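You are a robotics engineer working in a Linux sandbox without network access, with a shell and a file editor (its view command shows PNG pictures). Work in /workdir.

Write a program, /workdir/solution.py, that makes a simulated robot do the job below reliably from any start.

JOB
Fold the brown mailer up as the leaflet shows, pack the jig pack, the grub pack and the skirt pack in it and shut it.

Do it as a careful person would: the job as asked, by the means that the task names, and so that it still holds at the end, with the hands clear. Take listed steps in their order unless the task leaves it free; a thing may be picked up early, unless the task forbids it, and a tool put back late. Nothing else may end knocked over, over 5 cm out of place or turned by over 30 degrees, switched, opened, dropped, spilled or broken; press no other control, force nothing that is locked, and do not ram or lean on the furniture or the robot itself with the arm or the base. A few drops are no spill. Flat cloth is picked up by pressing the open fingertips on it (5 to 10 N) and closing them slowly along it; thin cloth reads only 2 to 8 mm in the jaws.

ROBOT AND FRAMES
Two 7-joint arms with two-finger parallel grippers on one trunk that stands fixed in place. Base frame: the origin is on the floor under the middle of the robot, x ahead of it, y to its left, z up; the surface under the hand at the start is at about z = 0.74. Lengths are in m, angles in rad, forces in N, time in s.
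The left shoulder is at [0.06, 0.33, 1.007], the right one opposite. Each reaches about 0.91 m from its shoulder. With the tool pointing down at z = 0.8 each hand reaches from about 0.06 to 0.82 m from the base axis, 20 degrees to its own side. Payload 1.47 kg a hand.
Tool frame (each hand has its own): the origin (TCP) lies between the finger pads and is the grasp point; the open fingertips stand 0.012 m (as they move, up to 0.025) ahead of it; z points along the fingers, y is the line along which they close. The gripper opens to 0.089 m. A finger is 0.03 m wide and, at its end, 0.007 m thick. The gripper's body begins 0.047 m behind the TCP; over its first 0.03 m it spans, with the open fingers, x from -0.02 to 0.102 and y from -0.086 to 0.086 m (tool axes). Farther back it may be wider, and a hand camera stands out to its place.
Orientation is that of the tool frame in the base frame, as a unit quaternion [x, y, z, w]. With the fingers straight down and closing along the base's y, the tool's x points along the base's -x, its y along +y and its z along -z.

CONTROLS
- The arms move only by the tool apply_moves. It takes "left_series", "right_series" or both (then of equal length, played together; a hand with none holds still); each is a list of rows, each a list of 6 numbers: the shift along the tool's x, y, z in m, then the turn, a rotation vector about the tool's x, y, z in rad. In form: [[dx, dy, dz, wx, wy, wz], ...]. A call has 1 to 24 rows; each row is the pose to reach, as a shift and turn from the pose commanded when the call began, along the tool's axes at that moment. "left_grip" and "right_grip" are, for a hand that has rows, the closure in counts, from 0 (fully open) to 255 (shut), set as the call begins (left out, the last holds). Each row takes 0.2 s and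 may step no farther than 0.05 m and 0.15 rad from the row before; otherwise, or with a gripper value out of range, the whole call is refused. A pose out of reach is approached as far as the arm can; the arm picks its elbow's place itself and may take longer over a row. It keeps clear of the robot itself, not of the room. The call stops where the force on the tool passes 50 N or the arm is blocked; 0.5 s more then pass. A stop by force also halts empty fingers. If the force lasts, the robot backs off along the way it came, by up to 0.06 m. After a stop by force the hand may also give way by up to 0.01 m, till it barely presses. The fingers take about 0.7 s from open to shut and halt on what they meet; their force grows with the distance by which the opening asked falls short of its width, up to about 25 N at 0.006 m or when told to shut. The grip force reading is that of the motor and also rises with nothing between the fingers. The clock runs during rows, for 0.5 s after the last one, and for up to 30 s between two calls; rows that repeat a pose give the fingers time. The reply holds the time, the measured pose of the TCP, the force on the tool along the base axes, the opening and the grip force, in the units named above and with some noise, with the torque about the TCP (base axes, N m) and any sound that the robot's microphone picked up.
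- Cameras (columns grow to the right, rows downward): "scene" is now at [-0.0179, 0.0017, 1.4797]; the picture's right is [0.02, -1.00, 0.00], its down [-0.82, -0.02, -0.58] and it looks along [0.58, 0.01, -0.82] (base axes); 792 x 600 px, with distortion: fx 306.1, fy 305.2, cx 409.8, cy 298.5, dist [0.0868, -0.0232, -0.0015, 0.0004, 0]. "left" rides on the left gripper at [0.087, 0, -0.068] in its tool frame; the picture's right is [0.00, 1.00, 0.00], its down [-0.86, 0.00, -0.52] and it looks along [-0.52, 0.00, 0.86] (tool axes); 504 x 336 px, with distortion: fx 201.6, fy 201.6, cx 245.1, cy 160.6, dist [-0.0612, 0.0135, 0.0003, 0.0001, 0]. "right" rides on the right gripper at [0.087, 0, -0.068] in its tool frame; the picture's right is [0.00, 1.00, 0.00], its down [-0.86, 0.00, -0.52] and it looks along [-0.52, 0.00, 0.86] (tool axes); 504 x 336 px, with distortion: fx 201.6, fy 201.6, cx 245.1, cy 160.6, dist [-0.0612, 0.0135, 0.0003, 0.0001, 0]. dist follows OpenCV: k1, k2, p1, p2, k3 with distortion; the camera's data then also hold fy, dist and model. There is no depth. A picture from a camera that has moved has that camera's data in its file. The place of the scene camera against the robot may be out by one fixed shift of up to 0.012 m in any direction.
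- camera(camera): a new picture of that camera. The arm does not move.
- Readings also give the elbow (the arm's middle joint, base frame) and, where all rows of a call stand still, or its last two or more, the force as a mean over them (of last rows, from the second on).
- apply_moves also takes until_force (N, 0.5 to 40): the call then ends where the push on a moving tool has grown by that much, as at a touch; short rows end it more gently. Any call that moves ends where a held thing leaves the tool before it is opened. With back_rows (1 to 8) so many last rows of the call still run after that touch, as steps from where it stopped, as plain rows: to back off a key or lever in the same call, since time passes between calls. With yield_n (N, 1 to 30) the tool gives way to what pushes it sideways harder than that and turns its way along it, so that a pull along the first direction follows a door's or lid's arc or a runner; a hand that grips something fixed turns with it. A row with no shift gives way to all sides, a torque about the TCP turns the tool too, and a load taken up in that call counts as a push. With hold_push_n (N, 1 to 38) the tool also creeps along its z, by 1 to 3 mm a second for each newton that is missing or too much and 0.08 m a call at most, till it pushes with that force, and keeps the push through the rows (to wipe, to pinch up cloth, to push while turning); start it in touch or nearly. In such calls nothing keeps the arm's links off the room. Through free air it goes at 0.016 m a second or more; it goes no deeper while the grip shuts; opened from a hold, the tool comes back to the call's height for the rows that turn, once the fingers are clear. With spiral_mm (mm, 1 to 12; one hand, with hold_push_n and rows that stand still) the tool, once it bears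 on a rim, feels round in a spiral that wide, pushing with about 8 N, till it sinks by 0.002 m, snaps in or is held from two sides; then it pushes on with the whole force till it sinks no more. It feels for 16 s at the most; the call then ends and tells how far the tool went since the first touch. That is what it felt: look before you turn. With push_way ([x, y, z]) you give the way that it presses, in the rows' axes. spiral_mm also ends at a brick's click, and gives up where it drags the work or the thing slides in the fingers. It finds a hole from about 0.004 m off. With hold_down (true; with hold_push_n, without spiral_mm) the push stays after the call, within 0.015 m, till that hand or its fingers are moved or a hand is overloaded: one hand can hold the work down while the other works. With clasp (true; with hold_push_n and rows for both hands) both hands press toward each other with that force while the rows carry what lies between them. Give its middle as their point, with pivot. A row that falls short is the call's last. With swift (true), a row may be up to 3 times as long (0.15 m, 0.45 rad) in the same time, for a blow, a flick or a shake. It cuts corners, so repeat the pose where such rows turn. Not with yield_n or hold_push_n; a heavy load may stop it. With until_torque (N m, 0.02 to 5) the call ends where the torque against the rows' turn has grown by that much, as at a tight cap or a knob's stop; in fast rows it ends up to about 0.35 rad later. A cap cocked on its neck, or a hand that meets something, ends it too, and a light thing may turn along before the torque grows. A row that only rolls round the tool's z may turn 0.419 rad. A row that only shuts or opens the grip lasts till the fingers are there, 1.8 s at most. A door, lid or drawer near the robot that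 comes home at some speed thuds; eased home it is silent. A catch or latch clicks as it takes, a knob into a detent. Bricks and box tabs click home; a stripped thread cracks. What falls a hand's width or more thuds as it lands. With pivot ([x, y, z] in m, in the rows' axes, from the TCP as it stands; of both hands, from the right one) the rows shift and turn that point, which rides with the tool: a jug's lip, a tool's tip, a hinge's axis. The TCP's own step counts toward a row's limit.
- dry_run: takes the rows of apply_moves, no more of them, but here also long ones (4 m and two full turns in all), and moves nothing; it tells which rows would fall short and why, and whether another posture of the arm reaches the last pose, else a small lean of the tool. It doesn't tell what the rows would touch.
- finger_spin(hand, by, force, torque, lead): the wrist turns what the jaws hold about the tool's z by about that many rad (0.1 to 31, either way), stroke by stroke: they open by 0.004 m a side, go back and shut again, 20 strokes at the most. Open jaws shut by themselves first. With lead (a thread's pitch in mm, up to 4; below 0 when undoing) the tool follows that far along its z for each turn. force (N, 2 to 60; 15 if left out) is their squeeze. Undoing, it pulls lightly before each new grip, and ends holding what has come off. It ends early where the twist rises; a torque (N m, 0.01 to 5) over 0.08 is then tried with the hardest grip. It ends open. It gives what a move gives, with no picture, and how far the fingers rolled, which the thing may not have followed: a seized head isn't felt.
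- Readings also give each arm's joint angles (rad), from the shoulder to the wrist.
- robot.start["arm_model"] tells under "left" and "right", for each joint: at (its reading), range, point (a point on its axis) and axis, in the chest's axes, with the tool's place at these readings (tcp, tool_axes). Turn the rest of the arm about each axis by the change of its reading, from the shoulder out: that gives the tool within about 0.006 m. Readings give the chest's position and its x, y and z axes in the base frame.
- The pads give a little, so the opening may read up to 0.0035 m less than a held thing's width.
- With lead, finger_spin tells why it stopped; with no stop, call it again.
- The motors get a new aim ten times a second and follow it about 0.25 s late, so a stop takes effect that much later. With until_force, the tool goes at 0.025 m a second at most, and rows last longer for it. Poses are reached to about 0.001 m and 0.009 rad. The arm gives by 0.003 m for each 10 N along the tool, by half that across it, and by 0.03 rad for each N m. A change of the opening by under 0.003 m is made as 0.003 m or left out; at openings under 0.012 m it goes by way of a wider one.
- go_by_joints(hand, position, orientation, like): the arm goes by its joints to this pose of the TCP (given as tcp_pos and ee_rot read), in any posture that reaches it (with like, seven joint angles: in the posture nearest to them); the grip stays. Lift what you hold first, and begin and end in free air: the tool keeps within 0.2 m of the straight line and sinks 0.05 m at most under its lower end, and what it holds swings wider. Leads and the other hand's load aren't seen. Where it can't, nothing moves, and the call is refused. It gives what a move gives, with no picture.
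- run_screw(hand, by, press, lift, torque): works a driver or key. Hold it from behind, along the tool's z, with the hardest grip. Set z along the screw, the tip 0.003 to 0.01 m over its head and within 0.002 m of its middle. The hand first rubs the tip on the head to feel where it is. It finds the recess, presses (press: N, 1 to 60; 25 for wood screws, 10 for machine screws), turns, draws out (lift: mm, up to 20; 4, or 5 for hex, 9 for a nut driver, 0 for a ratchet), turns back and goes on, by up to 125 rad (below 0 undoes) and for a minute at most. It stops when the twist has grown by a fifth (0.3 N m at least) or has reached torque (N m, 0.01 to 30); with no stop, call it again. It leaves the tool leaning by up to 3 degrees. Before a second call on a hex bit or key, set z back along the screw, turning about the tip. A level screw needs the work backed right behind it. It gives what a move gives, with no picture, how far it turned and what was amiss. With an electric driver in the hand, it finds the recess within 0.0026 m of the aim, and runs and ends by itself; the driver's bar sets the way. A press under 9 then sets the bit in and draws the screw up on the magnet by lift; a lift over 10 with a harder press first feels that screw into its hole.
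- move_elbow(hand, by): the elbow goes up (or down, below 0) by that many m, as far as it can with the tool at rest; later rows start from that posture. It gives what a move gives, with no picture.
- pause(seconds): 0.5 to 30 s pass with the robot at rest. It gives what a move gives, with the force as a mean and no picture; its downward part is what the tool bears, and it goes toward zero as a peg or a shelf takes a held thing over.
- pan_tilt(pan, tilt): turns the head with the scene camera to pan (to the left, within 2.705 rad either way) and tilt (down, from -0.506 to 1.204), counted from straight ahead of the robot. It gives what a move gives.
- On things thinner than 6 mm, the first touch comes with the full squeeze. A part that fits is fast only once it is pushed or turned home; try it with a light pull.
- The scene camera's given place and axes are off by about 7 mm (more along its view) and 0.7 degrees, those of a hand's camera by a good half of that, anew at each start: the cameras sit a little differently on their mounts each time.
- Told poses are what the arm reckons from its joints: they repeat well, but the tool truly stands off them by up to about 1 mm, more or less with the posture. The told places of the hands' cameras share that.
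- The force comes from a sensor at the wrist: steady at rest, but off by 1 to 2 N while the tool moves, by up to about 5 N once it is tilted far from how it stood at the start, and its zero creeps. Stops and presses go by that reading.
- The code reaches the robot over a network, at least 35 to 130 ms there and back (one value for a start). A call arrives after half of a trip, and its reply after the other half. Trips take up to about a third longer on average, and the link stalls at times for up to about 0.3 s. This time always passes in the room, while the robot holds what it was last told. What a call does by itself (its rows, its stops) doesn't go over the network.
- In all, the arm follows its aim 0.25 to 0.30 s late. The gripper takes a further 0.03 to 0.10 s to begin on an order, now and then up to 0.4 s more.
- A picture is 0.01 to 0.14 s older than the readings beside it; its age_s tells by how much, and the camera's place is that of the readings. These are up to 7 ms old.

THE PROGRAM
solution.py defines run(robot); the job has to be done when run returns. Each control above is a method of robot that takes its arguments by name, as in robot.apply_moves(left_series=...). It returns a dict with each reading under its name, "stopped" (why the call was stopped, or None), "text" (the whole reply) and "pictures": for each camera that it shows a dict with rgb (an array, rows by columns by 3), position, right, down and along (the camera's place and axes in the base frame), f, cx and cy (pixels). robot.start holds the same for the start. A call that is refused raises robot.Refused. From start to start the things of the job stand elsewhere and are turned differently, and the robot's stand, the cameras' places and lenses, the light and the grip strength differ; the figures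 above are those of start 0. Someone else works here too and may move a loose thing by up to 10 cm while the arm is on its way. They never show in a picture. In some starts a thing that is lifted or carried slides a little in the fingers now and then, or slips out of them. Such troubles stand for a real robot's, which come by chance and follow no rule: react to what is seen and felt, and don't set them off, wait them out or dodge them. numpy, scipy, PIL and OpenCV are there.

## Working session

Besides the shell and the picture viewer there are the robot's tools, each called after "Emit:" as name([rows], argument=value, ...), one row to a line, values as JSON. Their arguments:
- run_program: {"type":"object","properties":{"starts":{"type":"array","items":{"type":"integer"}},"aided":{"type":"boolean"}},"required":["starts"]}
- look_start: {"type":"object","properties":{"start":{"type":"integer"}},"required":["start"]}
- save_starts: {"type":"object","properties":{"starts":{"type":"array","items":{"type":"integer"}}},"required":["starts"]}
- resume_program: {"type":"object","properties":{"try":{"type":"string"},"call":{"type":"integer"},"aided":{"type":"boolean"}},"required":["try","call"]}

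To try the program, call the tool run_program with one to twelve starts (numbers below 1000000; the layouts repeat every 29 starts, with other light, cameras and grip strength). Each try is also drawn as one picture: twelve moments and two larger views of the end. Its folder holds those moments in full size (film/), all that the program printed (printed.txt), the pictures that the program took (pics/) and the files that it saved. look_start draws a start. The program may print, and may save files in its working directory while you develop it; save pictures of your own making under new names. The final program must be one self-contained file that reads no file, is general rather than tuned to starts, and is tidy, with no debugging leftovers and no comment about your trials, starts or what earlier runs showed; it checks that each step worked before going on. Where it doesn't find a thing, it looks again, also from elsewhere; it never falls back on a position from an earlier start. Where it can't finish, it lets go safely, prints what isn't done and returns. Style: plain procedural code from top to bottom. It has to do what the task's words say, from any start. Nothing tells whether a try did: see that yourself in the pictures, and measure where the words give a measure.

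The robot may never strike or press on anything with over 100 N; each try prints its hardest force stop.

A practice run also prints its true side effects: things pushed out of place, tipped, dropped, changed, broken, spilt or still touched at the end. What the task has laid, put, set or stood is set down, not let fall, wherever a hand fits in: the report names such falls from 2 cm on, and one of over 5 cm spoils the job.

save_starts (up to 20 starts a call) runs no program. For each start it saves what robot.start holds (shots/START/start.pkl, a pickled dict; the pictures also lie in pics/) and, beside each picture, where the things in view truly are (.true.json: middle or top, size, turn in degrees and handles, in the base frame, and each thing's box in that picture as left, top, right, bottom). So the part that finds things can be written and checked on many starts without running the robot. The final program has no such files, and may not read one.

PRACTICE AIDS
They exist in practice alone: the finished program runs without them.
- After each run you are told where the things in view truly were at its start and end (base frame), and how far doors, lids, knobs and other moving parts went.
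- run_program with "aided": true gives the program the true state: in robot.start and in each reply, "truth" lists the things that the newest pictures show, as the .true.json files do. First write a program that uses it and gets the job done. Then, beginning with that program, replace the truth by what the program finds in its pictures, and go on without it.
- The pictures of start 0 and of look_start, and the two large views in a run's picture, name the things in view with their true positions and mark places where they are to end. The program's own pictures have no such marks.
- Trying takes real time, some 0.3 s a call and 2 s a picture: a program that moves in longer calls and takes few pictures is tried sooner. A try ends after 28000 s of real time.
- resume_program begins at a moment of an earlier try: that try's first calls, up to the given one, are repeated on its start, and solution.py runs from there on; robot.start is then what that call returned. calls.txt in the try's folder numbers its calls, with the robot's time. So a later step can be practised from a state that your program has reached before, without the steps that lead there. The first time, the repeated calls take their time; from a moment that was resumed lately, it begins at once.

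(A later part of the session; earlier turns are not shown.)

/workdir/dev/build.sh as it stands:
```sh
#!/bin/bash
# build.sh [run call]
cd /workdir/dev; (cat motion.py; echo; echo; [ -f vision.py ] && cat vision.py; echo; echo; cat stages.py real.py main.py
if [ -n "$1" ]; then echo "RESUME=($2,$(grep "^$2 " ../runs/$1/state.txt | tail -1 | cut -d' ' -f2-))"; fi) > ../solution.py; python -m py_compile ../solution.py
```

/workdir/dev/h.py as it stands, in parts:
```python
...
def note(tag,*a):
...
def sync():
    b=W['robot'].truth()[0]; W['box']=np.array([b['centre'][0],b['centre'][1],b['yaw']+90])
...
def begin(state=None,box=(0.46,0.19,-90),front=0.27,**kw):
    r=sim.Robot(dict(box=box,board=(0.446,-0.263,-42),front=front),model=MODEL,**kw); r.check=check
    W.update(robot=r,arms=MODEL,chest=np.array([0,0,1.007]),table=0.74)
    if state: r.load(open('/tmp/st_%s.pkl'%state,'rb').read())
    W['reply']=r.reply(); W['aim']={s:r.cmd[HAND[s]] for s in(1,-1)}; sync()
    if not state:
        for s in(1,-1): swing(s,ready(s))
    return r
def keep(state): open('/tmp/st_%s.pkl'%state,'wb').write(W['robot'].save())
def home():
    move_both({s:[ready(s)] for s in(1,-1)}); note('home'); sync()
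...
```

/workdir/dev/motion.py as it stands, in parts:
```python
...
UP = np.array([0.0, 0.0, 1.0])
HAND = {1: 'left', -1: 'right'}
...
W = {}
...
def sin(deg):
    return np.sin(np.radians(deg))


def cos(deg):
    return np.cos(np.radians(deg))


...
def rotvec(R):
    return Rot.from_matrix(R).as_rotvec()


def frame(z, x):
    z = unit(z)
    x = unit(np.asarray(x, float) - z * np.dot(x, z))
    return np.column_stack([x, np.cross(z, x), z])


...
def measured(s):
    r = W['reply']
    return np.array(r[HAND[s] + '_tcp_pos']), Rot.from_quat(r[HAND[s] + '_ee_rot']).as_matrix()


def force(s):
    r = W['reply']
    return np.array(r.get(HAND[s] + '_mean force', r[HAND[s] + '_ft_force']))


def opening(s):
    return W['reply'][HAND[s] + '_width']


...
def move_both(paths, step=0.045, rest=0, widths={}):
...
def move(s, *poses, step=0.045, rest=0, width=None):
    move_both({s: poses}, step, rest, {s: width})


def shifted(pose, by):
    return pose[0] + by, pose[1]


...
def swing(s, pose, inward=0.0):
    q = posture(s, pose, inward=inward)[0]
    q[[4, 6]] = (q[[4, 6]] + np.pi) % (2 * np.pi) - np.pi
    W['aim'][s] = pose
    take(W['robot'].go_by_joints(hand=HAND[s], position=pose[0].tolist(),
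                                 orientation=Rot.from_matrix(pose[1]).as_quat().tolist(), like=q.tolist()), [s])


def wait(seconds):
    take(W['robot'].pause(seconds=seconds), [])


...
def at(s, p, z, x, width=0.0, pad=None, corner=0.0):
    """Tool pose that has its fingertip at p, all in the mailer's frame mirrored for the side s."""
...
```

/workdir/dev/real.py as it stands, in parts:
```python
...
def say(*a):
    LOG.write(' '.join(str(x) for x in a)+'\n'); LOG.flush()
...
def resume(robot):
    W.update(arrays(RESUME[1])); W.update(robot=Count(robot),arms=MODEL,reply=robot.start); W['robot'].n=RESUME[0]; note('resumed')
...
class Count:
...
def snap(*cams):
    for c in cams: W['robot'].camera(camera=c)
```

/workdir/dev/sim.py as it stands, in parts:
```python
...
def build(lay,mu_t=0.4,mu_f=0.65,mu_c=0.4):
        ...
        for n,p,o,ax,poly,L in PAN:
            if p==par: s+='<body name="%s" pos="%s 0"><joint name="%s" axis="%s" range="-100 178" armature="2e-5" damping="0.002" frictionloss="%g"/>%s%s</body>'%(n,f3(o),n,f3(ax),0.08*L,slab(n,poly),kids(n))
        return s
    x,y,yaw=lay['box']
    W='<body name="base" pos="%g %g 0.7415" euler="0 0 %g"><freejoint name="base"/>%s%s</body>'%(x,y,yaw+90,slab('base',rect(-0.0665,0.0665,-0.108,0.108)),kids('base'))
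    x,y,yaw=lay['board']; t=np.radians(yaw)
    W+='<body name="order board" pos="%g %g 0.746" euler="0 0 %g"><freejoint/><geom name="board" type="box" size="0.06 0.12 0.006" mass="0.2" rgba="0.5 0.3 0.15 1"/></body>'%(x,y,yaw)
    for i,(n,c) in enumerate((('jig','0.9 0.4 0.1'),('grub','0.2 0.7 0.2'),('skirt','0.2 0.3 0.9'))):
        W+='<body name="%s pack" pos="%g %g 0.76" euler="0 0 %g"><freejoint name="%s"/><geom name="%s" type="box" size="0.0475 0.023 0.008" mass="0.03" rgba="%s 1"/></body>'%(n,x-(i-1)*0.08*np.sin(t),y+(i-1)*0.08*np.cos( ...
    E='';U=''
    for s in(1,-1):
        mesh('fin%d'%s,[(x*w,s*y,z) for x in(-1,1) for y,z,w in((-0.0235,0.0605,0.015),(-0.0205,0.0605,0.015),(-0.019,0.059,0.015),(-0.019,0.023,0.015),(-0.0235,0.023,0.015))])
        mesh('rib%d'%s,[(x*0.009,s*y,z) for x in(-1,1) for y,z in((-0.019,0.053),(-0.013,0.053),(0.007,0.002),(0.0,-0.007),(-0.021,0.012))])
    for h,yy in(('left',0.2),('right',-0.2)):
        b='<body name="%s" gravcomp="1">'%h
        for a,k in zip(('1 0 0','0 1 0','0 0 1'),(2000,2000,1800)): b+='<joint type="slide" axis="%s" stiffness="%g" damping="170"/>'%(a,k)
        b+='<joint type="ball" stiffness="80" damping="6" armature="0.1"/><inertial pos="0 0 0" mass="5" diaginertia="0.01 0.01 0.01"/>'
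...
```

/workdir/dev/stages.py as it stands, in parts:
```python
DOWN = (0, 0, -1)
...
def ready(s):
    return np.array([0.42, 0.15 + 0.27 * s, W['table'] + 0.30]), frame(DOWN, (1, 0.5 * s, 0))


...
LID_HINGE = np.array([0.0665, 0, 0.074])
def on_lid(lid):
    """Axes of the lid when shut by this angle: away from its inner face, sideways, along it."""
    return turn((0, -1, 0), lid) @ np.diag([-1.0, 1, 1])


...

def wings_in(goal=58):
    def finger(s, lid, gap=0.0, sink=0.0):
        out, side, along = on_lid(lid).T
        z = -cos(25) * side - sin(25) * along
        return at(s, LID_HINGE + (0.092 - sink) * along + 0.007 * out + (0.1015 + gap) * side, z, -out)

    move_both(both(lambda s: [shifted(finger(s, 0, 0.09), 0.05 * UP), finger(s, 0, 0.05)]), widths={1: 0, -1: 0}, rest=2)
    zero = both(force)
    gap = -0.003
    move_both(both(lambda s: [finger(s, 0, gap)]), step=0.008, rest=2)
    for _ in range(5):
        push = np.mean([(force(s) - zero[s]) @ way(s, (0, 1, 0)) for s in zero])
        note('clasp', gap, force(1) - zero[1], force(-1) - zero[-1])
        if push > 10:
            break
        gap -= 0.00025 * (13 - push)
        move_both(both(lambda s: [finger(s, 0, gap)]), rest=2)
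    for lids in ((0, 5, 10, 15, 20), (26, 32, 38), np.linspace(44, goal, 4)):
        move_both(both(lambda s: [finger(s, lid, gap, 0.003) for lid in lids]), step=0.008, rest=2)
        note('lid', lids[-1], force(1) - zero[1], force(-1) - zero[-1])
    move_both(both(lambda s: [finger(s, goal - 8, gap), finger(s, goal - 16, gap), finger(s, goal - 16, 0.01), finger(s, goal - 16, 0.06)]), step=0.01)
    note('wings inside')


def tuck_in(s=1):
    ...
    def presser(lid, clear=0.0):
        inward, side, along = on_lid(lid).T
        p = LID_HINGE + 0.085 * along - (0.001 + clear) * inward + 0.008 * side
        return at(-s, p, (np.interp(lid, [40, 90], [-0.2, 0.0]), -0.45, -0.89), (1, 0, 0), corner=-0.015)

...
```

View /workdir/runs/045_start9/film.png

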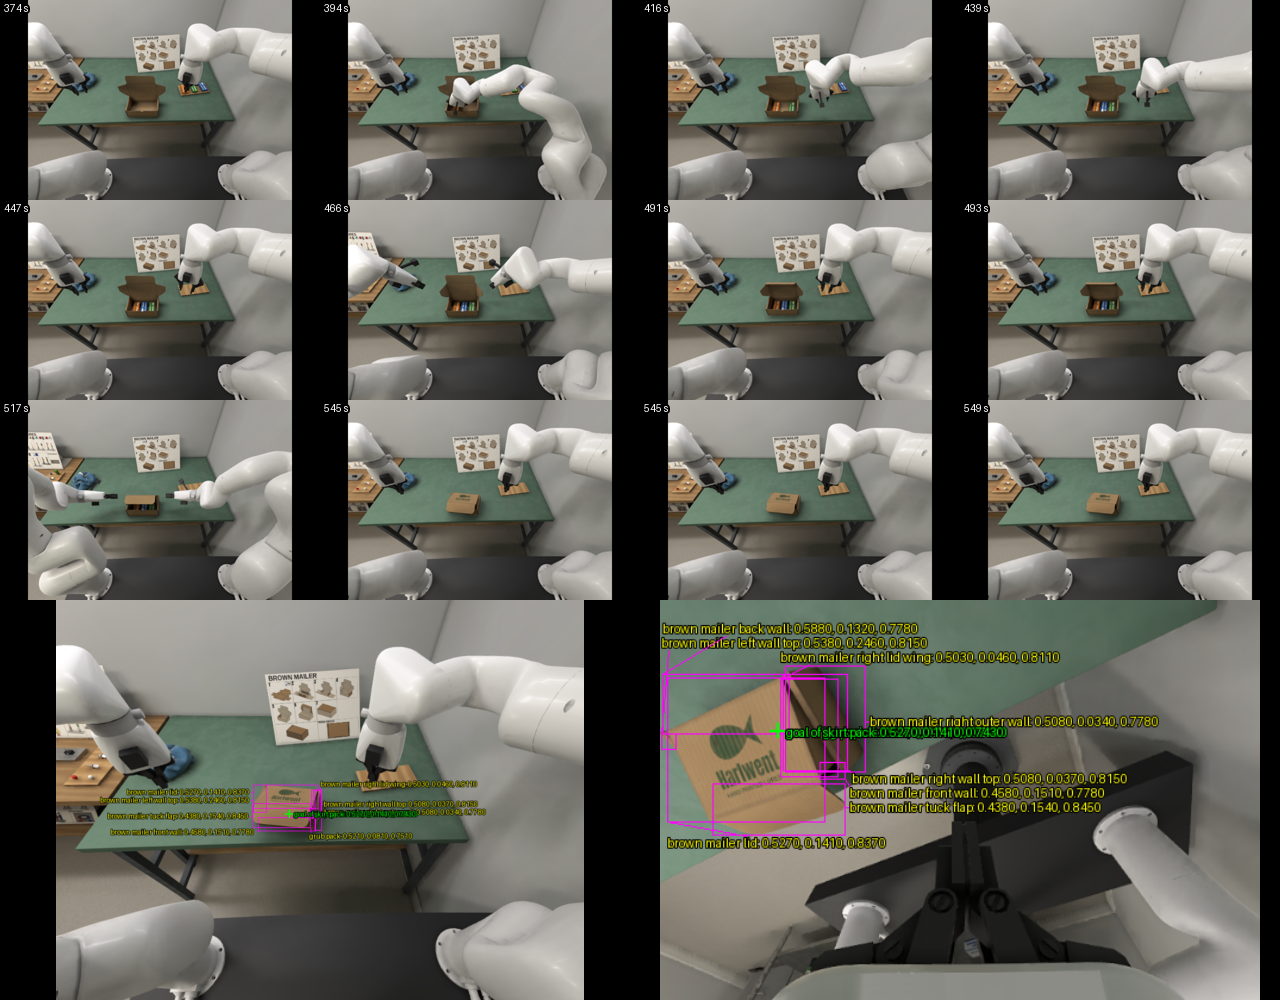

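```bash
cd /workdir/dev; python - <<'E'
s=open('stages.py').read()
s=s.replace('''def wings_in(goal=58):''','''def squeeze_flap(s=1):
    """Roll the flap down with one finger and squeeze it to the lid with the other behind that."""
    def front(a, width, r=0.045):
        inward, side, along = on_lid(a).T
        return at(s, LID_HINGE + (0, 0, 0.130) + r * along - 0.0015 * inward, DOWN, (0, -1, 0), width, (-1, 0, 0))

    move(s, shifted(front(50, 0.06), 0.04 * UP), width=0.06)
    move(s, *[front(a, 0.06) for a in range(50, 131, 10)], step=0.01, rest=2)
    note('flap down', force(s))
    for a in (145, 160, 172):
        width = 0.045 * sin(a) + 0.004
        move(s, front(a, width), width=width, step=0.005, rest=2)
        note('flap squeezed', a, force(s), opening(s))
    move(s, front(180, 0.003, 0.04), width=0.003, rest=12)
    note('flap flat', force(s), opening(s))
    move(s, front(140, 0.04, 0.04), width=0.04, step=0.01, rest=2)
    move(s, front(110, 0.06), front(90, 0.06), shifted(front(90, 0.06), 0.05 * UP), width=0.06, step=0.015)
    note('flap free')


def wings_in(goal=58):''')
s=s.replace("p = LID_HINGE + 0.085 * along - (0.001 + clear) * inward + 0.008 * side","p = LID_HINGE + 0.05 * along - (0.001 + clear) * inward + 0.008 * side")
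open('stages.py','w').write(s)
E
sed -i 's/size="0.0475 0.023 0.008" mass="0.03"/size="0.0475 0.023 0.008" mass="0.02"/' sim.py
cat > /tmp/t.py <<'E'
from h import *
r=begin('creased'); note('begin'); home()
squeeze_flap(); home(); keep('squeezed'); wings_in(); sync(); keep('wingsin'); tuck_in()
E
cat > /tmp/r.sh <<'E'
cd /workdir/dev; PYTHONPATH=$PYTHONPATH:. python "${1:-/tmp/t.py}" "${@:2}"
E
chmod +x /tmp/r.sh; /tmp/r.sh
```

```text
 99.2 begin FW=88 BW=90 TF=64 LFE=90 LBE=90 LLW=49 LOW=89 LWT=79 LIW=100 RFE=90 RBE=90 RLW=49 ROW=89 RWT=79 RIW=100 jig(0.007, 0.061, 0.011, 0, 0) gru(0.008, -0.058, 0.011, 1, 0) ski(0.008, 0.002, 0.011, 0, 0) (0.498, 0.15, 0.1, 0.0) || 
101.8 home  || 
109.0 flap down [-0.8 -0.   3.1] BW=89 lid=2 TF=127 || L tip|tuck flap 2N
110.4 flap squeezed 145 [-0.1 -0.   3.6] 0.0303 BW=87 lid=4 TF=141 || L tip|tuck flap 2N, L tip|lid 2N
111.8 flap squeezed 160 [-0.6 -0.   3.3] 0.0198 BW=89 lid=1 TF=157 || L tip|lid 3N, L tip|tuck flap 2N, L link|lid ~6mm, L link|tuck flap ~7mm
113.2 flap squeezed 172 [-0.6 -0.   3.2] 0.011 TF=169 || L tip|lid 2N, L tip|tuck flap 2N, L link|lid ~6mm, L link|tuck flap ~6mm
116.4 flap flat [-0.1 -0.  -0.9] 0.0039 BW=90 lid=-0 TF=179 jig(0.007, 0.061, 0.012, 0, 1) gru(0.008, -0.058, 0.012, 1, 1) ski(0.008, 0.002, 0.012, 0, 1) (0.502, 0.15, 0.1, 0.9) || L tip|lid 5N, L tip|tuck flap 3N, L link|lid ~5mm, L link|tuck flap ~5mm
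119.8 flap free BW=88 TF=103 jig(0.007, 0.061, 0.011, 0, 0) gru(0.008, -0.058, 0.011, 1, 0) ski(0.008, 0.002, 0.011, 0, 0) (0.504, 0.15, 0.1, 0.0) || L tip|lid 1N, L tip|tuck flap 1N, L link|lid ~6mm, L link|tuck flap ~6mm
123.4 home  || 
129.0 clasp -0.003 [-0.2  2.9  0.6] [-0.2 -2.9  0.6] BW=87 LLW=88 RLW=88 || L lid wing|L tip 3N, R lid wing|R tip 3N
130.2 clasp -0.005523751106141724 [-0.7  4.   0.2] [ 0.6 -5.8  1.9] LLW=90 RLW=90 || L lid wing|L tip 6N, R lid wing|R tip 7N
131.4 clasp -0.007548475901044861 [-0.2 11.5  1. ] [ -0.1 -10.7  -0.5] jig(0.007, 0.06, 0.011, 0, 0) || L lid wing|L tip 10N, R lid wing|R tip 10N
134.2 lid 20 [-0.3 10.4  3.1] [ -0.1 -10.2   2.7] BW=92 lid=12 gru(0.007, -0.058, 0.011, 1, 0) (0.505, 0.15, 0.1, 0.0) || L lid wing|L tip 10N, R lid wing|R tip 10N
136.4 lid 38 [-1.8  9.1  0.7] [ 2.2 -9.7  4.3] lid=30 gru(0.008, -0.058, 0.011, 1, 0) || L lid wing|L tip 9N, R lid wing|R tip 10N
139.0 lid 58.0 [-0.3  9.4  1.9] [-0.3 -9.4  1.9] lid=50 gru(0.007, -0.058, 0.011, 1, 0) (0.506, 0.15, 0.1, 0.0) || L lid wing|L tip 10N, R lid wing|R tip 10N
141.8 wings inside lid=30 LLW=87 RLW=87 (0.503, 0.15, 0.1, 0.0) || L lid wing|L tip 10N, R lid wing|R tip 10N
147.8 tuck (46, 82) [0. 0. 0.] [ 2.2 -0.   4.2] lid=40 LLW=88 RLW=88 (0.502, 0.15, 0.1, 0.0) || lid|R tip 5N
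150.2 tuck (53, 118) [-0.5 -0.   0.2] [ 2.1 -0.   4.6] lid=47 TF=120 || lid|R tip 6N, L tip|tuck flap 1N
151.6 tuck (62, 116) [-0.6  0.  -0.3] [ 2.9 -0.1  7. ] lid=55 TF=118 (0.502, 0.15, 0.0, 0.0) || lid|R tip 8N, L tip|tuck flap 1N
153.0 tuck (71, 107) [-0.4  0.  -0.2] [ 1.7 -0.   7.1] lid=65 TF=110 (0.501, 0.15, 0.0, 0.0) || lid|R tip 8N, L tip|tuck flap 1N
154.2 tuck (76, 102) [-0.4  0.  -0.2] [ 1.1 -0.   6.8] lid=70 TF=107 || lid|R tip 8N, L tip|tuck flap 1N
155.6 guide away TF=102 || lid|R tip 7N, L tip|tuck flap 0N IK:left j4
156.8 shut 82 [0.5 0.  5.9] lid=77 || lid|R tip 6N
158.0 shut 88 [ 0.  -0.   6.2] lid=84 || lid|R tip 6N
159.2 shut 92 [-0.2  0.   6. ] lid=88 || lid|R tip 7N
160.4 shut 95 [-0.4 -0.1  9.7] ski(0.008, 0.001, 0.011, 0, 0) || lid|R tip 6N
161.6 shut 98 [-0.8 -0.2 13.9] FW=87 lid=89 || lid|R tip 13N
163.8 shut lid=72 || lid|R tip 13N
```

```bash
cd /workdir; cat > dev/main.py <<'E'
def look(tag=''):
    snap('scene'); wait(0.5); sync(); note('look '+tag)
def main(robot):
    resume(robot)
    squeeze_flap(); home(); look(); wings_in(); look(); tuck_in(); home(); look(); wait(10); note('end')
E
dev/build.sh 045_start9 247
```

```text
(no output)
```

Emit:
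resume_program(try="045_start9", call=247, aided=true)

```text
start 9: the program ran to its end; ended at 580 s after 45 calls; force stops 0; side effects: none; picture: runs/046_start9/film.png
truly, at the start (base frame, m): brown mailer middle [0.573, 0.24, 0.741], turned -78.0 degrees; jig pack middle [0.682, -0.175, 0.76], turned -175.0 degrees; brown mailer inside top [0.577, 0.241, 0.743], turned -78.0 degrees; grub pack middle [0.694, -0.254, 0.76], turned -172.0 degrees; skirt pack middle [0.705, -0.334, 0.76], turned -168.0 degrees; brown mailer front wall middle [0.472, 0.219, 0.741], turned to 0.0 degrees (shut 90.0, open 0.0); brown mailer left front ear middle [0.446, 0.352, 0.741], turned to -0.0 degrees (shut 90.0, open 0.0); brown mailer right front ear middle [0.501, 0.087, 0.741], turned to -0.0 degrees (shut 90.0, open 0.0); brown mailer left outer wall middle [0.543, 0.382, 0.741], turned to 0.0 degrees (shut 90.0, open 0.0); brown mailer right outer wall middle [0.602, 0.098, 0.741], turned to 0.0 degrees (shut 90.0, open 0.0); brown mailer left wall top middle [0.535, 0.421, 0.741], turned to 0.0 degrees (shut 90.0, open 0.0); brown mailer back wall middle [0.674, 0.261, 0.741], turned to -0.0 degrees (shut 90.0, open 0.0); brown mailer right wall top middle [0.61, 0.059, 0.741], turned to 0.0 degrees (shut 90.0, open 0.0); brown mailer left inner wall middle [0.527, 0.46, 0.741], turned to 0.0 degrees (shut 90.0, open 0.0); brown mailer left back ear middle [0.645, 0.393, 0.741], turned to 0.0 degrees (shut 90.0, open 0.0); brown mailer right inner wall middle [0.618, 0.021, 0.741], turned to 0.0 degrees (shut 90.0, open 0.0)
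truly, at the end (base frame, m): brown mailer middle [0.499, 0.148, 0.741], turned -93.0 degrees; jig pack middle [0.509, 0.207, 0.751], turned 177.0 degrees; brown mailer inside top [0.503, 0.148, 0.743], turned -93.0 degrees; grub pack middle [0.503, 0.09, 0.751], turned 177.0 degrees; brown mailer right wall top middle [0.493, 0.043, 0.815], turned to 82.7 degrees (shut 90.0, open 0.0); brown mailer left wall top middle [0.505, 0.253, 0.815], turned to 84.1 degrees (shut 90.0, open 0.0); brown mailer right front ear middle [0.457, 0.045, 0.777], turned to 89.6 degrees (shut 90.0, open 0.0); brown mailer right outer wall middle [0.493, 0.04, 0.778], turned to 89.7 degrees (shut 90.0, open 0.0); brown mailer right lid wing middle [0.494, 0.051, 0.785], turned to 89.2 degrees (shut 90.0, open 0.0); brown mailer right inner wall middle [0.493, 0.047, 0.779], turned to 96.7 degrees (shut 90.0, open 0.0); brown mailer left lid wing middle [0.505, 0.245, 0.785], turned to 89.2 degrees (shut 90.0, open 0.0); brown mailer left outer wall middle [0.505, 0.256, 0.778], turned to 89.7 degrees (shut 90.0, open 0.0); brown mailer left inner wall middle [0.505, 0.249, 0.779], turned to 95.3 degrees (shut 90.0, open 0.0); brown mailer right back ear middle [0.529, 0.041, 0.776], turned to 89.6 degrees (shut 90.0, open 0.0); brown mailer lid middle [0.499, 0.148, 0.813], turned to 90.3 degrees (shut 90.0, open 0.0); brown mailer tuck flap middle [0.441, 0.151, 0.779], turned to 98.8 degrees (shut 90.0, open 0.0)
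truly, parts that move: brown mailer front wall turns from 90 (shut) to 0 (open) degrees: 0 at the start, 0 to 90.1 on the way, 89.5 at the end; brown mailer left front ear turns from 90 (shut) to 0 (open) degrees: -0 at the start, -0 to -0 on the way, -0 at the end; brown mailer right front ear turns from 90 (shut) to 0 (open) degrees: -0 at the start, -0 to 89.6 on the way, 89.6 at the end; brown mailer left outer wall turns from 90 (shut) to 0 (open) degrees: 0 at the start, 0 to 89.7 on the way, 89.7 at the end; brown mailer right outer wall turns from 90 (shut) to 0 (open) degrees: 0 at the start, 0 to 89.7 on the way, 89.7 at the end; brown mailer left wall top turns from 90 (shut) to 0 (open) degrees: 0 at the start, 0 to 84.1 on the way, 84.1 at the end; brown mailer back wall turns from 90 (shut) to 0 (open) degrees: -0 at the start, -0 to 91.1 on the way, 91 at the end; brown mailer right wall top turns from 90 (shut) to 0 (open) degrees: 0 at the start, 0 to 83.7 on the way, 82.7 at the end
```

```bash
cd /workdir; sed -E 's/ (jig |grub|skir)\([^)]*\)//g' runs/046_start9/log.txt
```

```text
493.2 #247 resumed brow(0.51, 0.147, 0.741, -1.0, 0) RLW=48 LLW=50 RWT=83 LWT=84 TF=54 RFE=90 ROW=90 RIW=96 LOW=90 LIW=96 RBE=90 elbowL[0.01 0.32 1.3 ] elbowR[ 0.05 -0.33  1.3 ]
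500.6 #249 flap down [-1.2  0.1  3.4] TF=120 lid=3 BW=90 FW=90 elbowL[0.18 0.3  1.28]
502.0 #250 flap squeezed 145 [ 0.3 -0.3  3.6] 0.032 TF=136 lid=5
503.4 #251 flap squeezed 160 [-0.4  0.1  5.4] 0.0195 TF=155
504.8 #252 flap squeezed 172 [-0.1 -0.2  5. ] 0.0105 TF=169
508.0 #253 flap flat [-0.5 -0.4  0.1] 0.0086 brow(0.51, 0.148, 0.742, -1.0, 1) TF=172 lid=3
511.4 #255 flap free brow(0.51, 0.148, 0.741, -1.0, 0) TF=100 lid=2
516.6 #258 home elbowL[0.   0.32 1.3 ]
517.7 #260 look  
523.3 #262 clasp -0.003 [-0.3  3.6  0.3] [-0.8 -4.3  1.4] brow(0.51, 0.147, 0.741, -1.0, 0) LLW=86 RLW=87 elbowL[0.23 0.38 1.24] elbowR[ 0.22 -0.26  1.25]
524.5 #263 clasp -0.00526171233418706 [-0.3  5.6  0.3] [-1.  -6.1  1.6] LLW=89 RLW=89 lid=1
525.7 #264 clasp -0.007054222489076443 [-0.7  7.2  0.4] [-1.  -7.6  1.7] LLW=90 RLW=90
526.9 #265 clasp -0.008463870080255332 [ 0.2  8.4 -0.2] [-1.5 -8.8  1.8] LLW=91 RLW=91
528.1 #266 clasp -0.009554239851206441 [-0.1  9.6 -0.2] [-1.  -9.2  1.9] brow(0.511, 0.147, 0.741, -1.0, 0)
532.1 #268 lid 20 [ 1.3 10.8  2.6] [ -0.9 -11.8   5.6] LLW=93 RLW=93 lid=18
534.3 #269 lid 38 [-0.5 11.5  2.8] [ -2.3 -12.6   6. ] lid=37
536.9 #270 lid 58.0 [ 0.6 12.   0. ] [ -0.9 -12.7   4.3] brow(0.512, 0.148, 0.741, -1.0, 0) lid=58
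540.1 #271 wings inside brow(0.505, 0.148, 0.741, -1.0, 0) LLW=88 RLW=88 lid=40
541.2 #273 look  
547.4 #275 tuck (46, 82) [ 0.2 -0.  -0.5] [ 0.4 -0.2  2.4] brow(0.501, 0.148, 0.741, -3.0, 0) TF=100 elbowL[0.03 0.32 1.3 ] elbowR[ 0.24 -0.18  1.19]
549.8 #276 tuck (53, 118) [-0.4  0.3 -0.2] [ 1.  -0.3  3.7] brow(0.499, 0.148, 0.741, -3.0, 0) lid=44 TF=122
551.3 #277 tuck (62, 116) [-0.21 -0.13 -0.25] [ 2.1 -0.1  5.6] TF=120 lid=50
552.7 #278 tuck (71, 107) [-0.   0.1 -0.4] [ 1.  -1.   8.4] TF=113 lid=59
553.9 #279 tuck (76, 102) [-0.04 -0.04 -0.26] [ 0.4 -1.2  7.3] TF=110 lid=65
555.3 #280 guide away TF=105 elbowL[-0.12  0.31  1.25]
556.5 #281 shut 82 [0.6 0.5 6.8] lid=74 TF=102 LLW=89
557.7 #282 shut 88 [0.3 0.2 6. ] lid=82 RLW=89 TF=99
558.9 #283 shut 92 [-0.9 -2.   6.9] lid=87
560.1 #284 shut 95 [-2.6 -3.3  9.7] 
561.3 #285 shut 98 [-3.9 -4.  12. ] lid=90
563.5 #286 shut 
568.1 #289 home elbowL[0.   0.32 1.3 ] elbowR[ 0.05 -0.33  1.3 ]
569.2 #291 look  
579.8 #292 end 
real 203 s
```

```bash
cd /workdir; for r in 026 027 028 029 030 031 040 041 042; do d=$(ls -d runs/${r}* | head -1); echo "== $(ls -d runs/${r}* | tr '\n' ' ')"; sed -n '/^def main/,$p' $d/solution.py | grep -v '^RESUME' | cut -c1-260; done
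```

```text
== runs/026_start1 runs/026_start4 runs/026_start5 
def main(robot):
    begin(robot)
    front_wall(); home()
    back_wall(); home()
    hold_base(-1); ears(1); let_go(-1); home()
    hold_base(1); ears(-1); let_go(1); home()
== runs/027_start1 runs/027_start14 
def main(robot):
    W.update(robot=Count(robot),arms=robot.start.get('arm_model') or MODEL,chest=np.array([0,0,1.007]),table=0.74,reply=robot.start)
    W['aim']={s:measured(s) for s in(1,-1)}
    for s in(1,-1): swing(s,(np.array([0.40,0.15+0.4*s,1.1]),ready(s)[1]))
    front=front_guess(); sync(); note('begin')
    for k in range(3):
        goal=np.array([front+0.105,0.19,0])
        if np.all(np.abs(W['box']-goal)<[0.008,0.02,3]): break
        slide_to(goal); sync()
    front_wall(); sync()
    grip_front(-1); carry_to(-1,(np.clip(0.46,front+0.11,front+0.19),0.19,0))
    move(1,shifted(hook(1,5),way(1,(0,0.045,0.1))))
    for a,b in ((0,0),(20,0),(35,0),(50,0),(25,0),(0,0),(0,10),(25,10),(0,0)):
        move(-1,pinching(-1,a,b),rest=2,step=0.02); note('unfold',a,b,force(-1),W['reply']['right_ft_torque'],zs(),W['reply']['right_joint angles'])
== runs/028_start14 runs/028_start15 
def main(robot):
    W.update(robot=Count(robot),arms=robot.start.get('arm_model') or MODEL,chest=np.array([0,0,1.007]),table=0.74,reply=robot.start)
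    W['aim']={s:measured(s) for s in(1,-1)}
    for s in(1,-1): swing(s,(np.array([0.40,0.15+0.4*s,1.1]),ready(s)[1]))
    front=front_guess(); sync(); note('begin')
    for k in range(3):
        goal=np.array([front+0.105,0.19,0])
        if np.all(np.abs(W['box']-goal)<[0.008,0.02,3]): break
        slide_to(goal); sync()
    front_wall(); sync()
    grip_front(-1); carry_to(-1,(np.clip(0.46,front+0.11,front+0.19),0.19,0))
    move(1,shifted(hook(1,5),way(1,(0,0.045,0.1))))
    for a,b in ((0,0),(20,0),(35,0),(50,0),(25,0),(0,0),(0,10),(25,10),(0,0)):
        move(-1,pinching(-1,a,b),rest=2,step=0.02); note('unfold',a,b,force(-1),W['reply']['right_ft_torque'],zs(),W['reply']['right_joint angles'])
== runs/029_start5 
def main(robot):
    W.update(robot=Count(robot),arms=robot.start.get('arm_model') or MODEL,chest=np.array([0,0,1.007]),table=0.74,reply=robot.start)
    W['aim']={s:measured(s) for s in(1,-1)}
    for s in(1,-1): swing(s,(np.array([0.40,0.15+0.4*s,1.1]),ready(s)[1]))
    front=front_guess(); sync(); note('begin')
    box=W['box'].copy(); W['box']=np.array([0.35,0.19,0])
    def low(lean,deep,side=0.12,v=0.07):
        back=np.array([-sin(lean),0,cos(lean)])
        return at(-1,np.array([-0.144,v,0])-deep*back,-back+(0,-side,0),(1,0,0),corner=0.015)
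    move(-1,shifted(low(35,0.02),0.1*UP),width=0)
    for lean in (40,35,30,25):
        for deep in (0.022,0.014): say(lean,deep,dry(-1,low(lean,deep)))
    move(-1,ready(-1)); W['box']=box
    def drag(push,step,d,tip,width=0,v=0.15):
        sync(); start=W['box'].copy(); goal=start+d
        f=lambda s: tip(s,v)
        poses={s:f(s) for s in(1,-1)}
        move_both({s:[shifted(p,0.03*UP),shifted(p,0.004*UP)] for s,p in poses.items()},rest=2,widths={1:width,-1:width})
        zero={s:force(s) for s in poses}
        move_both({s:[p,shifted(p,-0.0004*push*UP)] for s,p in poses.items()},step=0.003,rest=2); bear_down(poses,push,zero)
        sink={s:W['aim'][s][0]-f(s)[0] for s in(1,-1)}; paths={1:[],-1:[]}
        for k in np.linspace(0,1,3)[1:]:
            W['box']=start+k*(goal-start)
            for s in paths: paths[s].append(shifted(f(s),sink[s]))
        move_both(paths,step=step); F=[(force(s)-zero[s]).round(1) for s in(1,-1)]
        move_both({s:[shifted(f(s),0.004*UP),shifted(f(s),0.03*UP)] for s in paths}); sync()
        say(push,step,width,v,d,W['box']-start,F)
    flat=lambda s,v: touching(s,0,v,(0,-0.02,-1),(1,0,0))
    edge=lambda s,v: touching(s,0,v,(0,-0.3,-1),(1,0,0))
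    padd=lambda s,v: at(s,(0,v,0.0045),(0,0.3,-1),(1,0,0),0.03,(0,-1,0))
    move_both({s:[shifted(flat(s,0.15),0.1*UP)] for s in(1,-1)})
    A=np.array([0.02,0,15.]); 
    for k,(push,step,tip,v) in enumerate(((4,0.008,flat,0.15),(4,0.025,flat,0.15),(9,0.008,flat,0.15),(9,0.025,flat,0.15),(2,0.015,flat,0.15),(6,0.015,edge,0.15),(6,0.015,flat,0.225),(6,0.015,edge,0.225))):
        drag(push,step,A*(-1)**k,tip,0,v)
== runs/030_start14 runs/030_start15 runs/030_start2 runs/030_start9 
def main(robot):
    fresh(robot)
    bring_to_edge(W['front']); note('at edge')
    front_wall(); sync()
    grip_front(-1); carry_to(-1,(np.clip(0.46,W['front']+0.11,W['front']+0.19),0.17,20)); note('carried')
    back_wall(); home()
== runs/031_start9 
def main(robot):
    resume(robot); W['robot'].camera(camera='scene'); wait(0.5); sync(); note('seen')
    grip_front(-1); carry_to(-1,(0.50,0.19,0)); ears(1); release_front(-1); home()
    grip_front(1); carry_to(1,(0.50,0.25,0)); ears(-1); note('ears done')
    W['robot'].camera(camera='right'); W['robot'].camera(camera='left'); W['robot'].camera(camera='scene'); wait(0.5)
    side_up(-1,0.26); note('side up'); side_roll(-1)
== runs/040_start9 
def main(robot):
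    resume(robot); side_roll(-1,True); snap('right','left'); home(); snap('scene'); wait(0.5); note('end')
== runs/041_start9 
def main(robot):
    resume(robot); side_roll(-1,True); home()
    grip_front(-1,3); carry_to(-1,np.array([0.5,0.15,0])); side_up(1,0.1095); side_roll(1); home(); snap('scene'); wait(0.5); note('end')
== runs/042_start9 
def main(robot):
    resume(robot); side_roll(-1,True); home()
    grip_front(-1,3); carry_to(-1,np.array([0.5,0.15,0])); side_up(1,0.1095); side_roll(1); home(); snap('scene'); wait(0.5); note('end')
```

```bash
cd /workdir; cut -c1-210 runs/030_start9/log.txt; echo; cut -c1-210 runs/031_start9/log.txt
```

```text
   NOTE #3 taken : 
front 0.40800000000000025
  9.6 #4 begin brow(0.573, 0.24, 0.741, 12.0, 0) jig (0.682, -0.175, 0.76, -85.0, 0) grub(0.694, -0.254, 0.76, -82.0, 0) skir(0.705, -0.334, 0.76, -78.0, 0)
 17.9 #9 touch {1: array([0.    , 0.    , 0.0008]), -1: array([0.    , 0.    , 0.0003])} 
 25.0 #11 slid [-0.3  0.2  5.3] [ 0.4 -0.1 -0.4] {1: 1, -1: 1} brow(0.504, 0.206, 0.742, -1.0, 0)
 35.6 #19 touch {1: array([0.   , 0.   , 0.001]), -1: array([0.    , 0.    , 0.0003])} brow(0.504, 0.207, 0.742, -1.0, 0)
 39.4 #21 slid [0.25 0.05 0.21] [-0.21 -0.03 -0.1 ] {1: 1, -1: 1} brow(0.495, 0.193, 0.742, 0.0, 0)
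 41.1 #22 at edge brow(0.495, 0.193, 0.741, 0.0, 0)
 55.1 #29 front 25 [-2.  -0.6 -3.5] brow(0.496, 0.193, 0.742, 0.0, 0) FW=24
 58.9 #30 overbend 136.2 [-2.9  1.2  2.1] brow(0.497, 0.192, 0.741, 1.0, 0) FW=134
 60.3 #31 overbend 138.6 [-2.6 -0.   5.7] FW=137 RFE=-4 LFE=-4
 61.7 #32 overbend 141.3 [-2.6  0.1  7.9] FW=139 RFE=-9 LFE=-9
 63.1 #33 overbend 144.6 [-2.4 -0.5 10.1] FW=142 RFE=-15 LFE=-15
 64.2 #34 overbend 146.2 [-2.5 -1.4 11.7] FW=144 RFE=-19 LFE=-19
 68.8 #35 held RFE=-22 LFE=-22
 71.2 #36 front wall FW=85 LFE=-8 RFE=-8
 80.4 #41 gripped [-0.1 -0.   0.4] 0.0031 brow(0.498, 0.193, 0.742, 1.0, 0) FW=81
 83.0 #43 upright [-0.0003 -0.0002 -0.0018] brow(0.499, 0.193, 0.742, 1.0, 0) FW=90
 85.8 #45 carried [-0.4 -1.3  2.6] brow(0.502, 0.17, 0.741, 20.0, 0)
 85.8 #45 carried 
 91.7 #48 tilted [-0.6  0.   0. ] {'FW': 0.088, 'RFE': 0.059, 'LLW': 0.058, 'ROW': 0.019, 'TF': 0.026, 'RWT': 0.013, 'lid': 0.033, 'RIW': 0.008, 'LFE': 0.114, 'BW': 0.04, 'RBE': 0.013} brow(0.503, 0.164, 0.789,
 93.1 #49 under [ 1.2  2.4 -0.6] brow(0.502, 0.164, 0.789, 20.0, 12)
 95.3 #50 level [-0.2  1.4 -0.8] [ 0.2 -0.4  1.4] brow(0.503, 0.17, 0.747, 19.0, 4) FW=94 LLW=1 ROW=1 lid=2 BW=2
 99.6 #53 released [-0.1  1.1 -0.5] brow(0.501, 0.169, 0.747, 19.0, 4) FW=85 RLW=1
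111.0 #58 holding [ 0.3  1.5 -1.3] brow(0.501, 0.168, 0.741, 19.0, 0) BW=7 lid=5
112.6 #59 back up 35 [ 0.4  2.1 -1.1] [-1.  -1.6 14.8] brow(0.503, 0.168, 0.741, 18.0, 0) BW=28 lid=12
114.0 #60 back up 50 [ 0.8  2.1 -0.6] [-0.1 -1.1 14.5] brow(0.504, 0.168, 0.741, 18.0, 0) BW=44
115.4 #61 back up 65 [-0.1  2.4 -1.5] [ 0.5 -1.3 14.1] brow(0.505, 0.167, 0.741, 17.0, 0) BW=60
116.8 #62 back up 80 [-0.5  3.6 -0.8] [-0.1 -2.2 15.3] brow(0.505, 0.167, 0.744, 17.0, 1) BW=76 TF=1 lid=10
118.2 #63 back up 95 [ 0.1  3.9 -2. ] [-0.5 -2.9 16.5] brow(0.505, 0.167, 0.745, 17.0, 2) BW=93 ROW=2 TF=-1 lid=9
120.4 #64 back released brow(0.506, 0.167, 0.741, 16.0, 0) ROW=0 BW=36 TF=1 lid=0
132.1 #71 back 105 brow(0.505, 0.167, 0.752, 16.0, 4) ROW=2 RBE=-2 TF=-1 lid=7
136.3 #72 overbend 129.0 [2.3 0.  6.1] brow(0.503, 0.167, 0.741, 17.0, 0) RWT=-0 LBE=-4 BW=138 lid=1 ROW=-0 RBE=-4
137.7 #73 overbend 131.5 [ 1.  -0.2  8.8] LBE=-8 BW=140 RBE=-8
139.1 #74 overbend 133.2 [ 1.   0.  10.1] LBE=-12 BW=142 RBE=-12
140.5 #75 overbend 135.3 [ 1.2  1.  13.3] LBE=-17 BW=144 RBE=-17
141.9 #76 overbend 137.8 [ 0.9  0.3 16.6] LBE=-22 BW=146 RBE=-22
146.4 #77 held LBE=-28 BW=148 RBE=-28
150.6 #78 back wall brow(0.496, 0.164, 0.742, 18.0, 0) RBE=-11 LBE=-12
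156.0 #81 home brow(0.496, 0.164, 0.741, 18.0, 0)
real 281 s

156.0 #81 resumed brow(0.496, 0.164, 0.741, 18.0, 0) jig (0.682, -0.175, 0.76, -85.0, 0) grub(0.694, -0.254, 0.76, -82.0, 0) skir(0.705, -0.334, 0.76, -78.0, 0) LLW=1 RFE=-8 LBE=-12 LFE=-8 RLW=1 lid=1
   NOTE #82 taken : 
157.1 #83 seen 
165.1 #86 gripped [-0.1  0.2  0.3] 0.0027 brow(0.497, 0.164, 0.742, 18.0, 0) FW=81 BW=85 RBE=-11
167.7 #88 upright [-0.0003 -0.0003 -0.0015] brow(0.498, 0.164, 0.741, 18.0, 0) FW=90 BW=82
170.6 #90 carried [-0.5  0.5  1.9] brow(0.501, 0.19, 0.741, 0.0, 0) BW=81
179.1 #93 ear in [-0.8  0.8  0. ] brow(0.502, 0.189, 0.742, 0.0, 0) LBE=153 BW=76
181.1 #94 ear brow(0.501, 0.19, 0.741, 0.0, 0) LBE=85
187.6 #96 ear in [ 0.6  0.9 -0.2] brow(0.5, 0.19, 0.742, 0.0, 0) LFE=165
190.3 #97 ear brow(0.501, 0.19, 0.742, 0.0, 0) LFE=92
198.9 #101 home brow(0.501, 0.19, 0.741, 0.0, 0)
206.5 #104 gripped [ 0.06 -0.25  0.27] 0.0027 brow(0.5, 0.19, 0.742, 0.0, 0) FW=80
209.1 #106 upright [-0.0006  0.     -0.0017] brow(0.5, 0.19, 0.741, 0.0, 0) FW=90
211.9 #108 carried [-0.7 -1.5  4.3] brow(0.499, 0.25, 0.742, 0.0, 0)
220.3 #111 ear in [-1.2 -0.7  0.3] brow(0.499, 0.252, 0.741, 0.0, 0) RBE=158 BW=78
223.1 #112 ear brow(0.499, 0.251, 0.741, 0.0, 0) RBE=88
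230.3 #114 ear in [-0.1 -0.3  0.1] RFE=160
232.4 #115 ear brow(0.498, 0.251, 0.741, 0.0, 0) RFE=91
232.4 #115 ears done 
   NOTE #116 taken : 
   NOTE #117 taken : 
   NOTE #118 taken : 
236.2 #121 rolled [-0.1  0.2 -0.1] brow(0.497, 0.251, 0.765, 0.0, 10) FW=83 LOW=5
238.4 #122 under [-0.6 -0.5  0.4] ROW=-2
240.6 #123 level [-0.4 -0.6 -0.1] [-0.9  0.5  3.2] brow(0.499, 0.25, 0.741, 0.0, 0) RIW=4 FW=90 RWT=5 ROW=9 LOW=1
243.8 #124 wall up [-0.3 -1.1  0.4] RIW=6 RWT=6 ROW=86
245.4 #125 wall free [-0.5  0.1  0.1] brow(0.499, 0.25, 0.742, 0.0, 0) RIW=1 RWT=1 ROW=39
245.4 #125 side up 
249.6 #127 wall up [-0.4 -0.9  0.5] RIW=4 RWT=4 ROW=87
251.2 #128 roll 15 [ 0.2 -1.3  0.5] brow(0.499, 0.251, 0.742, 0.0, 0) RIW=9 RWT=10 ROW=90 RBE=91
252.6 #129 roll 30 [-0.1 -2.2  0.5] RIW=12 RWT=16
254.0 #130 roll 45 [ 0.6 -1.7  2.5] brow(0.499, 0.251, 0.741, 0.0, 0) RIW=14 RWT=29 RBE=92
255.4 #131 roll 60 [ 0.5 -1.8  1.9] RWT=44 RBE=94
256.8 #132 roll 75 [ 0.4 -1.3  2.2] RWT=60 RBE=97
258.2 #133 roll 85 [-0.3 -1.1  3.4] RWT=66 RIW=17 RBE=98
259.4 #134 down 0 [-0.5 -0.9  3.9] 0.0612 RWT=64 RIW=27
260.8 #135 down 20 [ 0.1 -0.5  3.9] 0.0515 RWT=52 RIW=62 RBE=95
   NOTE #136 stopped in row 4 (right hand) : the held thing left the tool; the commanded pose is now the measured one
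262.4 #136 SETBACK stopped in row 4 (right hand): the held thing left the tool; the commanded pose is now the measured one [0.1 2.1 3.1] [0.6 0.5 4.8] brow(0.499, 0.251, 0.742, 0.0, 0) RWT=49 RIW=82 RBE=93
real 410 s
```

```bash
cd /workdir; cat > dev/main.py <<'E'
def lookout(s, heading, centre, out=0.22, du=0.02):
    x = np.array([cos(heading), sin(heading), 0])
    return np.array([centre[0]+du, centre[1]+out*s, 1.06]), frame(-UP-0.2*x, x)
def dry(s,*poses):
    p0,R0=W['aim'][s]
    r=W['robot'].dry_run(**{HAND[s]+'_series':[np.r_[R0.T@(p-p0),rotvec(R0.T@R)].tolist() for p,R in poses]})
    return r['text'][:230].replace('\n',' | ')
def main(robot):
    W.update(robot=Count(robot),arms=robot.start['arm_model'],chest=np.array([0,0,1.007]),table=0.74,reply=robot.start)
    W['aim']={s:measured(s) for s in(1,-1)}
    say(robot.start['head pan, tilt'])
    for s in(1,-1): swing(s,lookout(s,73*s,(0.48,0.17)))
    wait(0.5); snap('scene','left','right'); wait(0.5); sync()
    c=np.clip(W['box'][:2],(0.40,0.08),(0.52,0.25))
    move_both({s:[lookout(s,-25*s,c,0.15,0.08)] for s in(1,-1)},rest=2); snap('left','right')
    move_both({s:[lookout(s,135,c,0.17,-0.03)] for s in(1,-1)},rest=2); snap('left','right')
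    if abs(W['box'][0]-0.461)<0.002:
        W['box']=np.array([0.345,0.19,0])
        def low(lean,deep,side=0.12,v=0.07):
            back=np.array([-sin(lean),0,cos(lean)])
            return at(-1,np.array([-0.143,v,0])-deep*back,-back+(0,-side,0),(1,0,0),corner=0.015)
        move(1,ready(1)); move(-1,shifted(low(15,0.02),0.15*UP),width=0)
        for side in (0.12,0.35):
          for lean in (38,32,27,22,17):
            say(side,lean,dry(-1,shifted(low(lean,0.024,side),0.05*UP),low(lean,0.024,side)))
E
dev/build.sh
```

```text
(no output)
```

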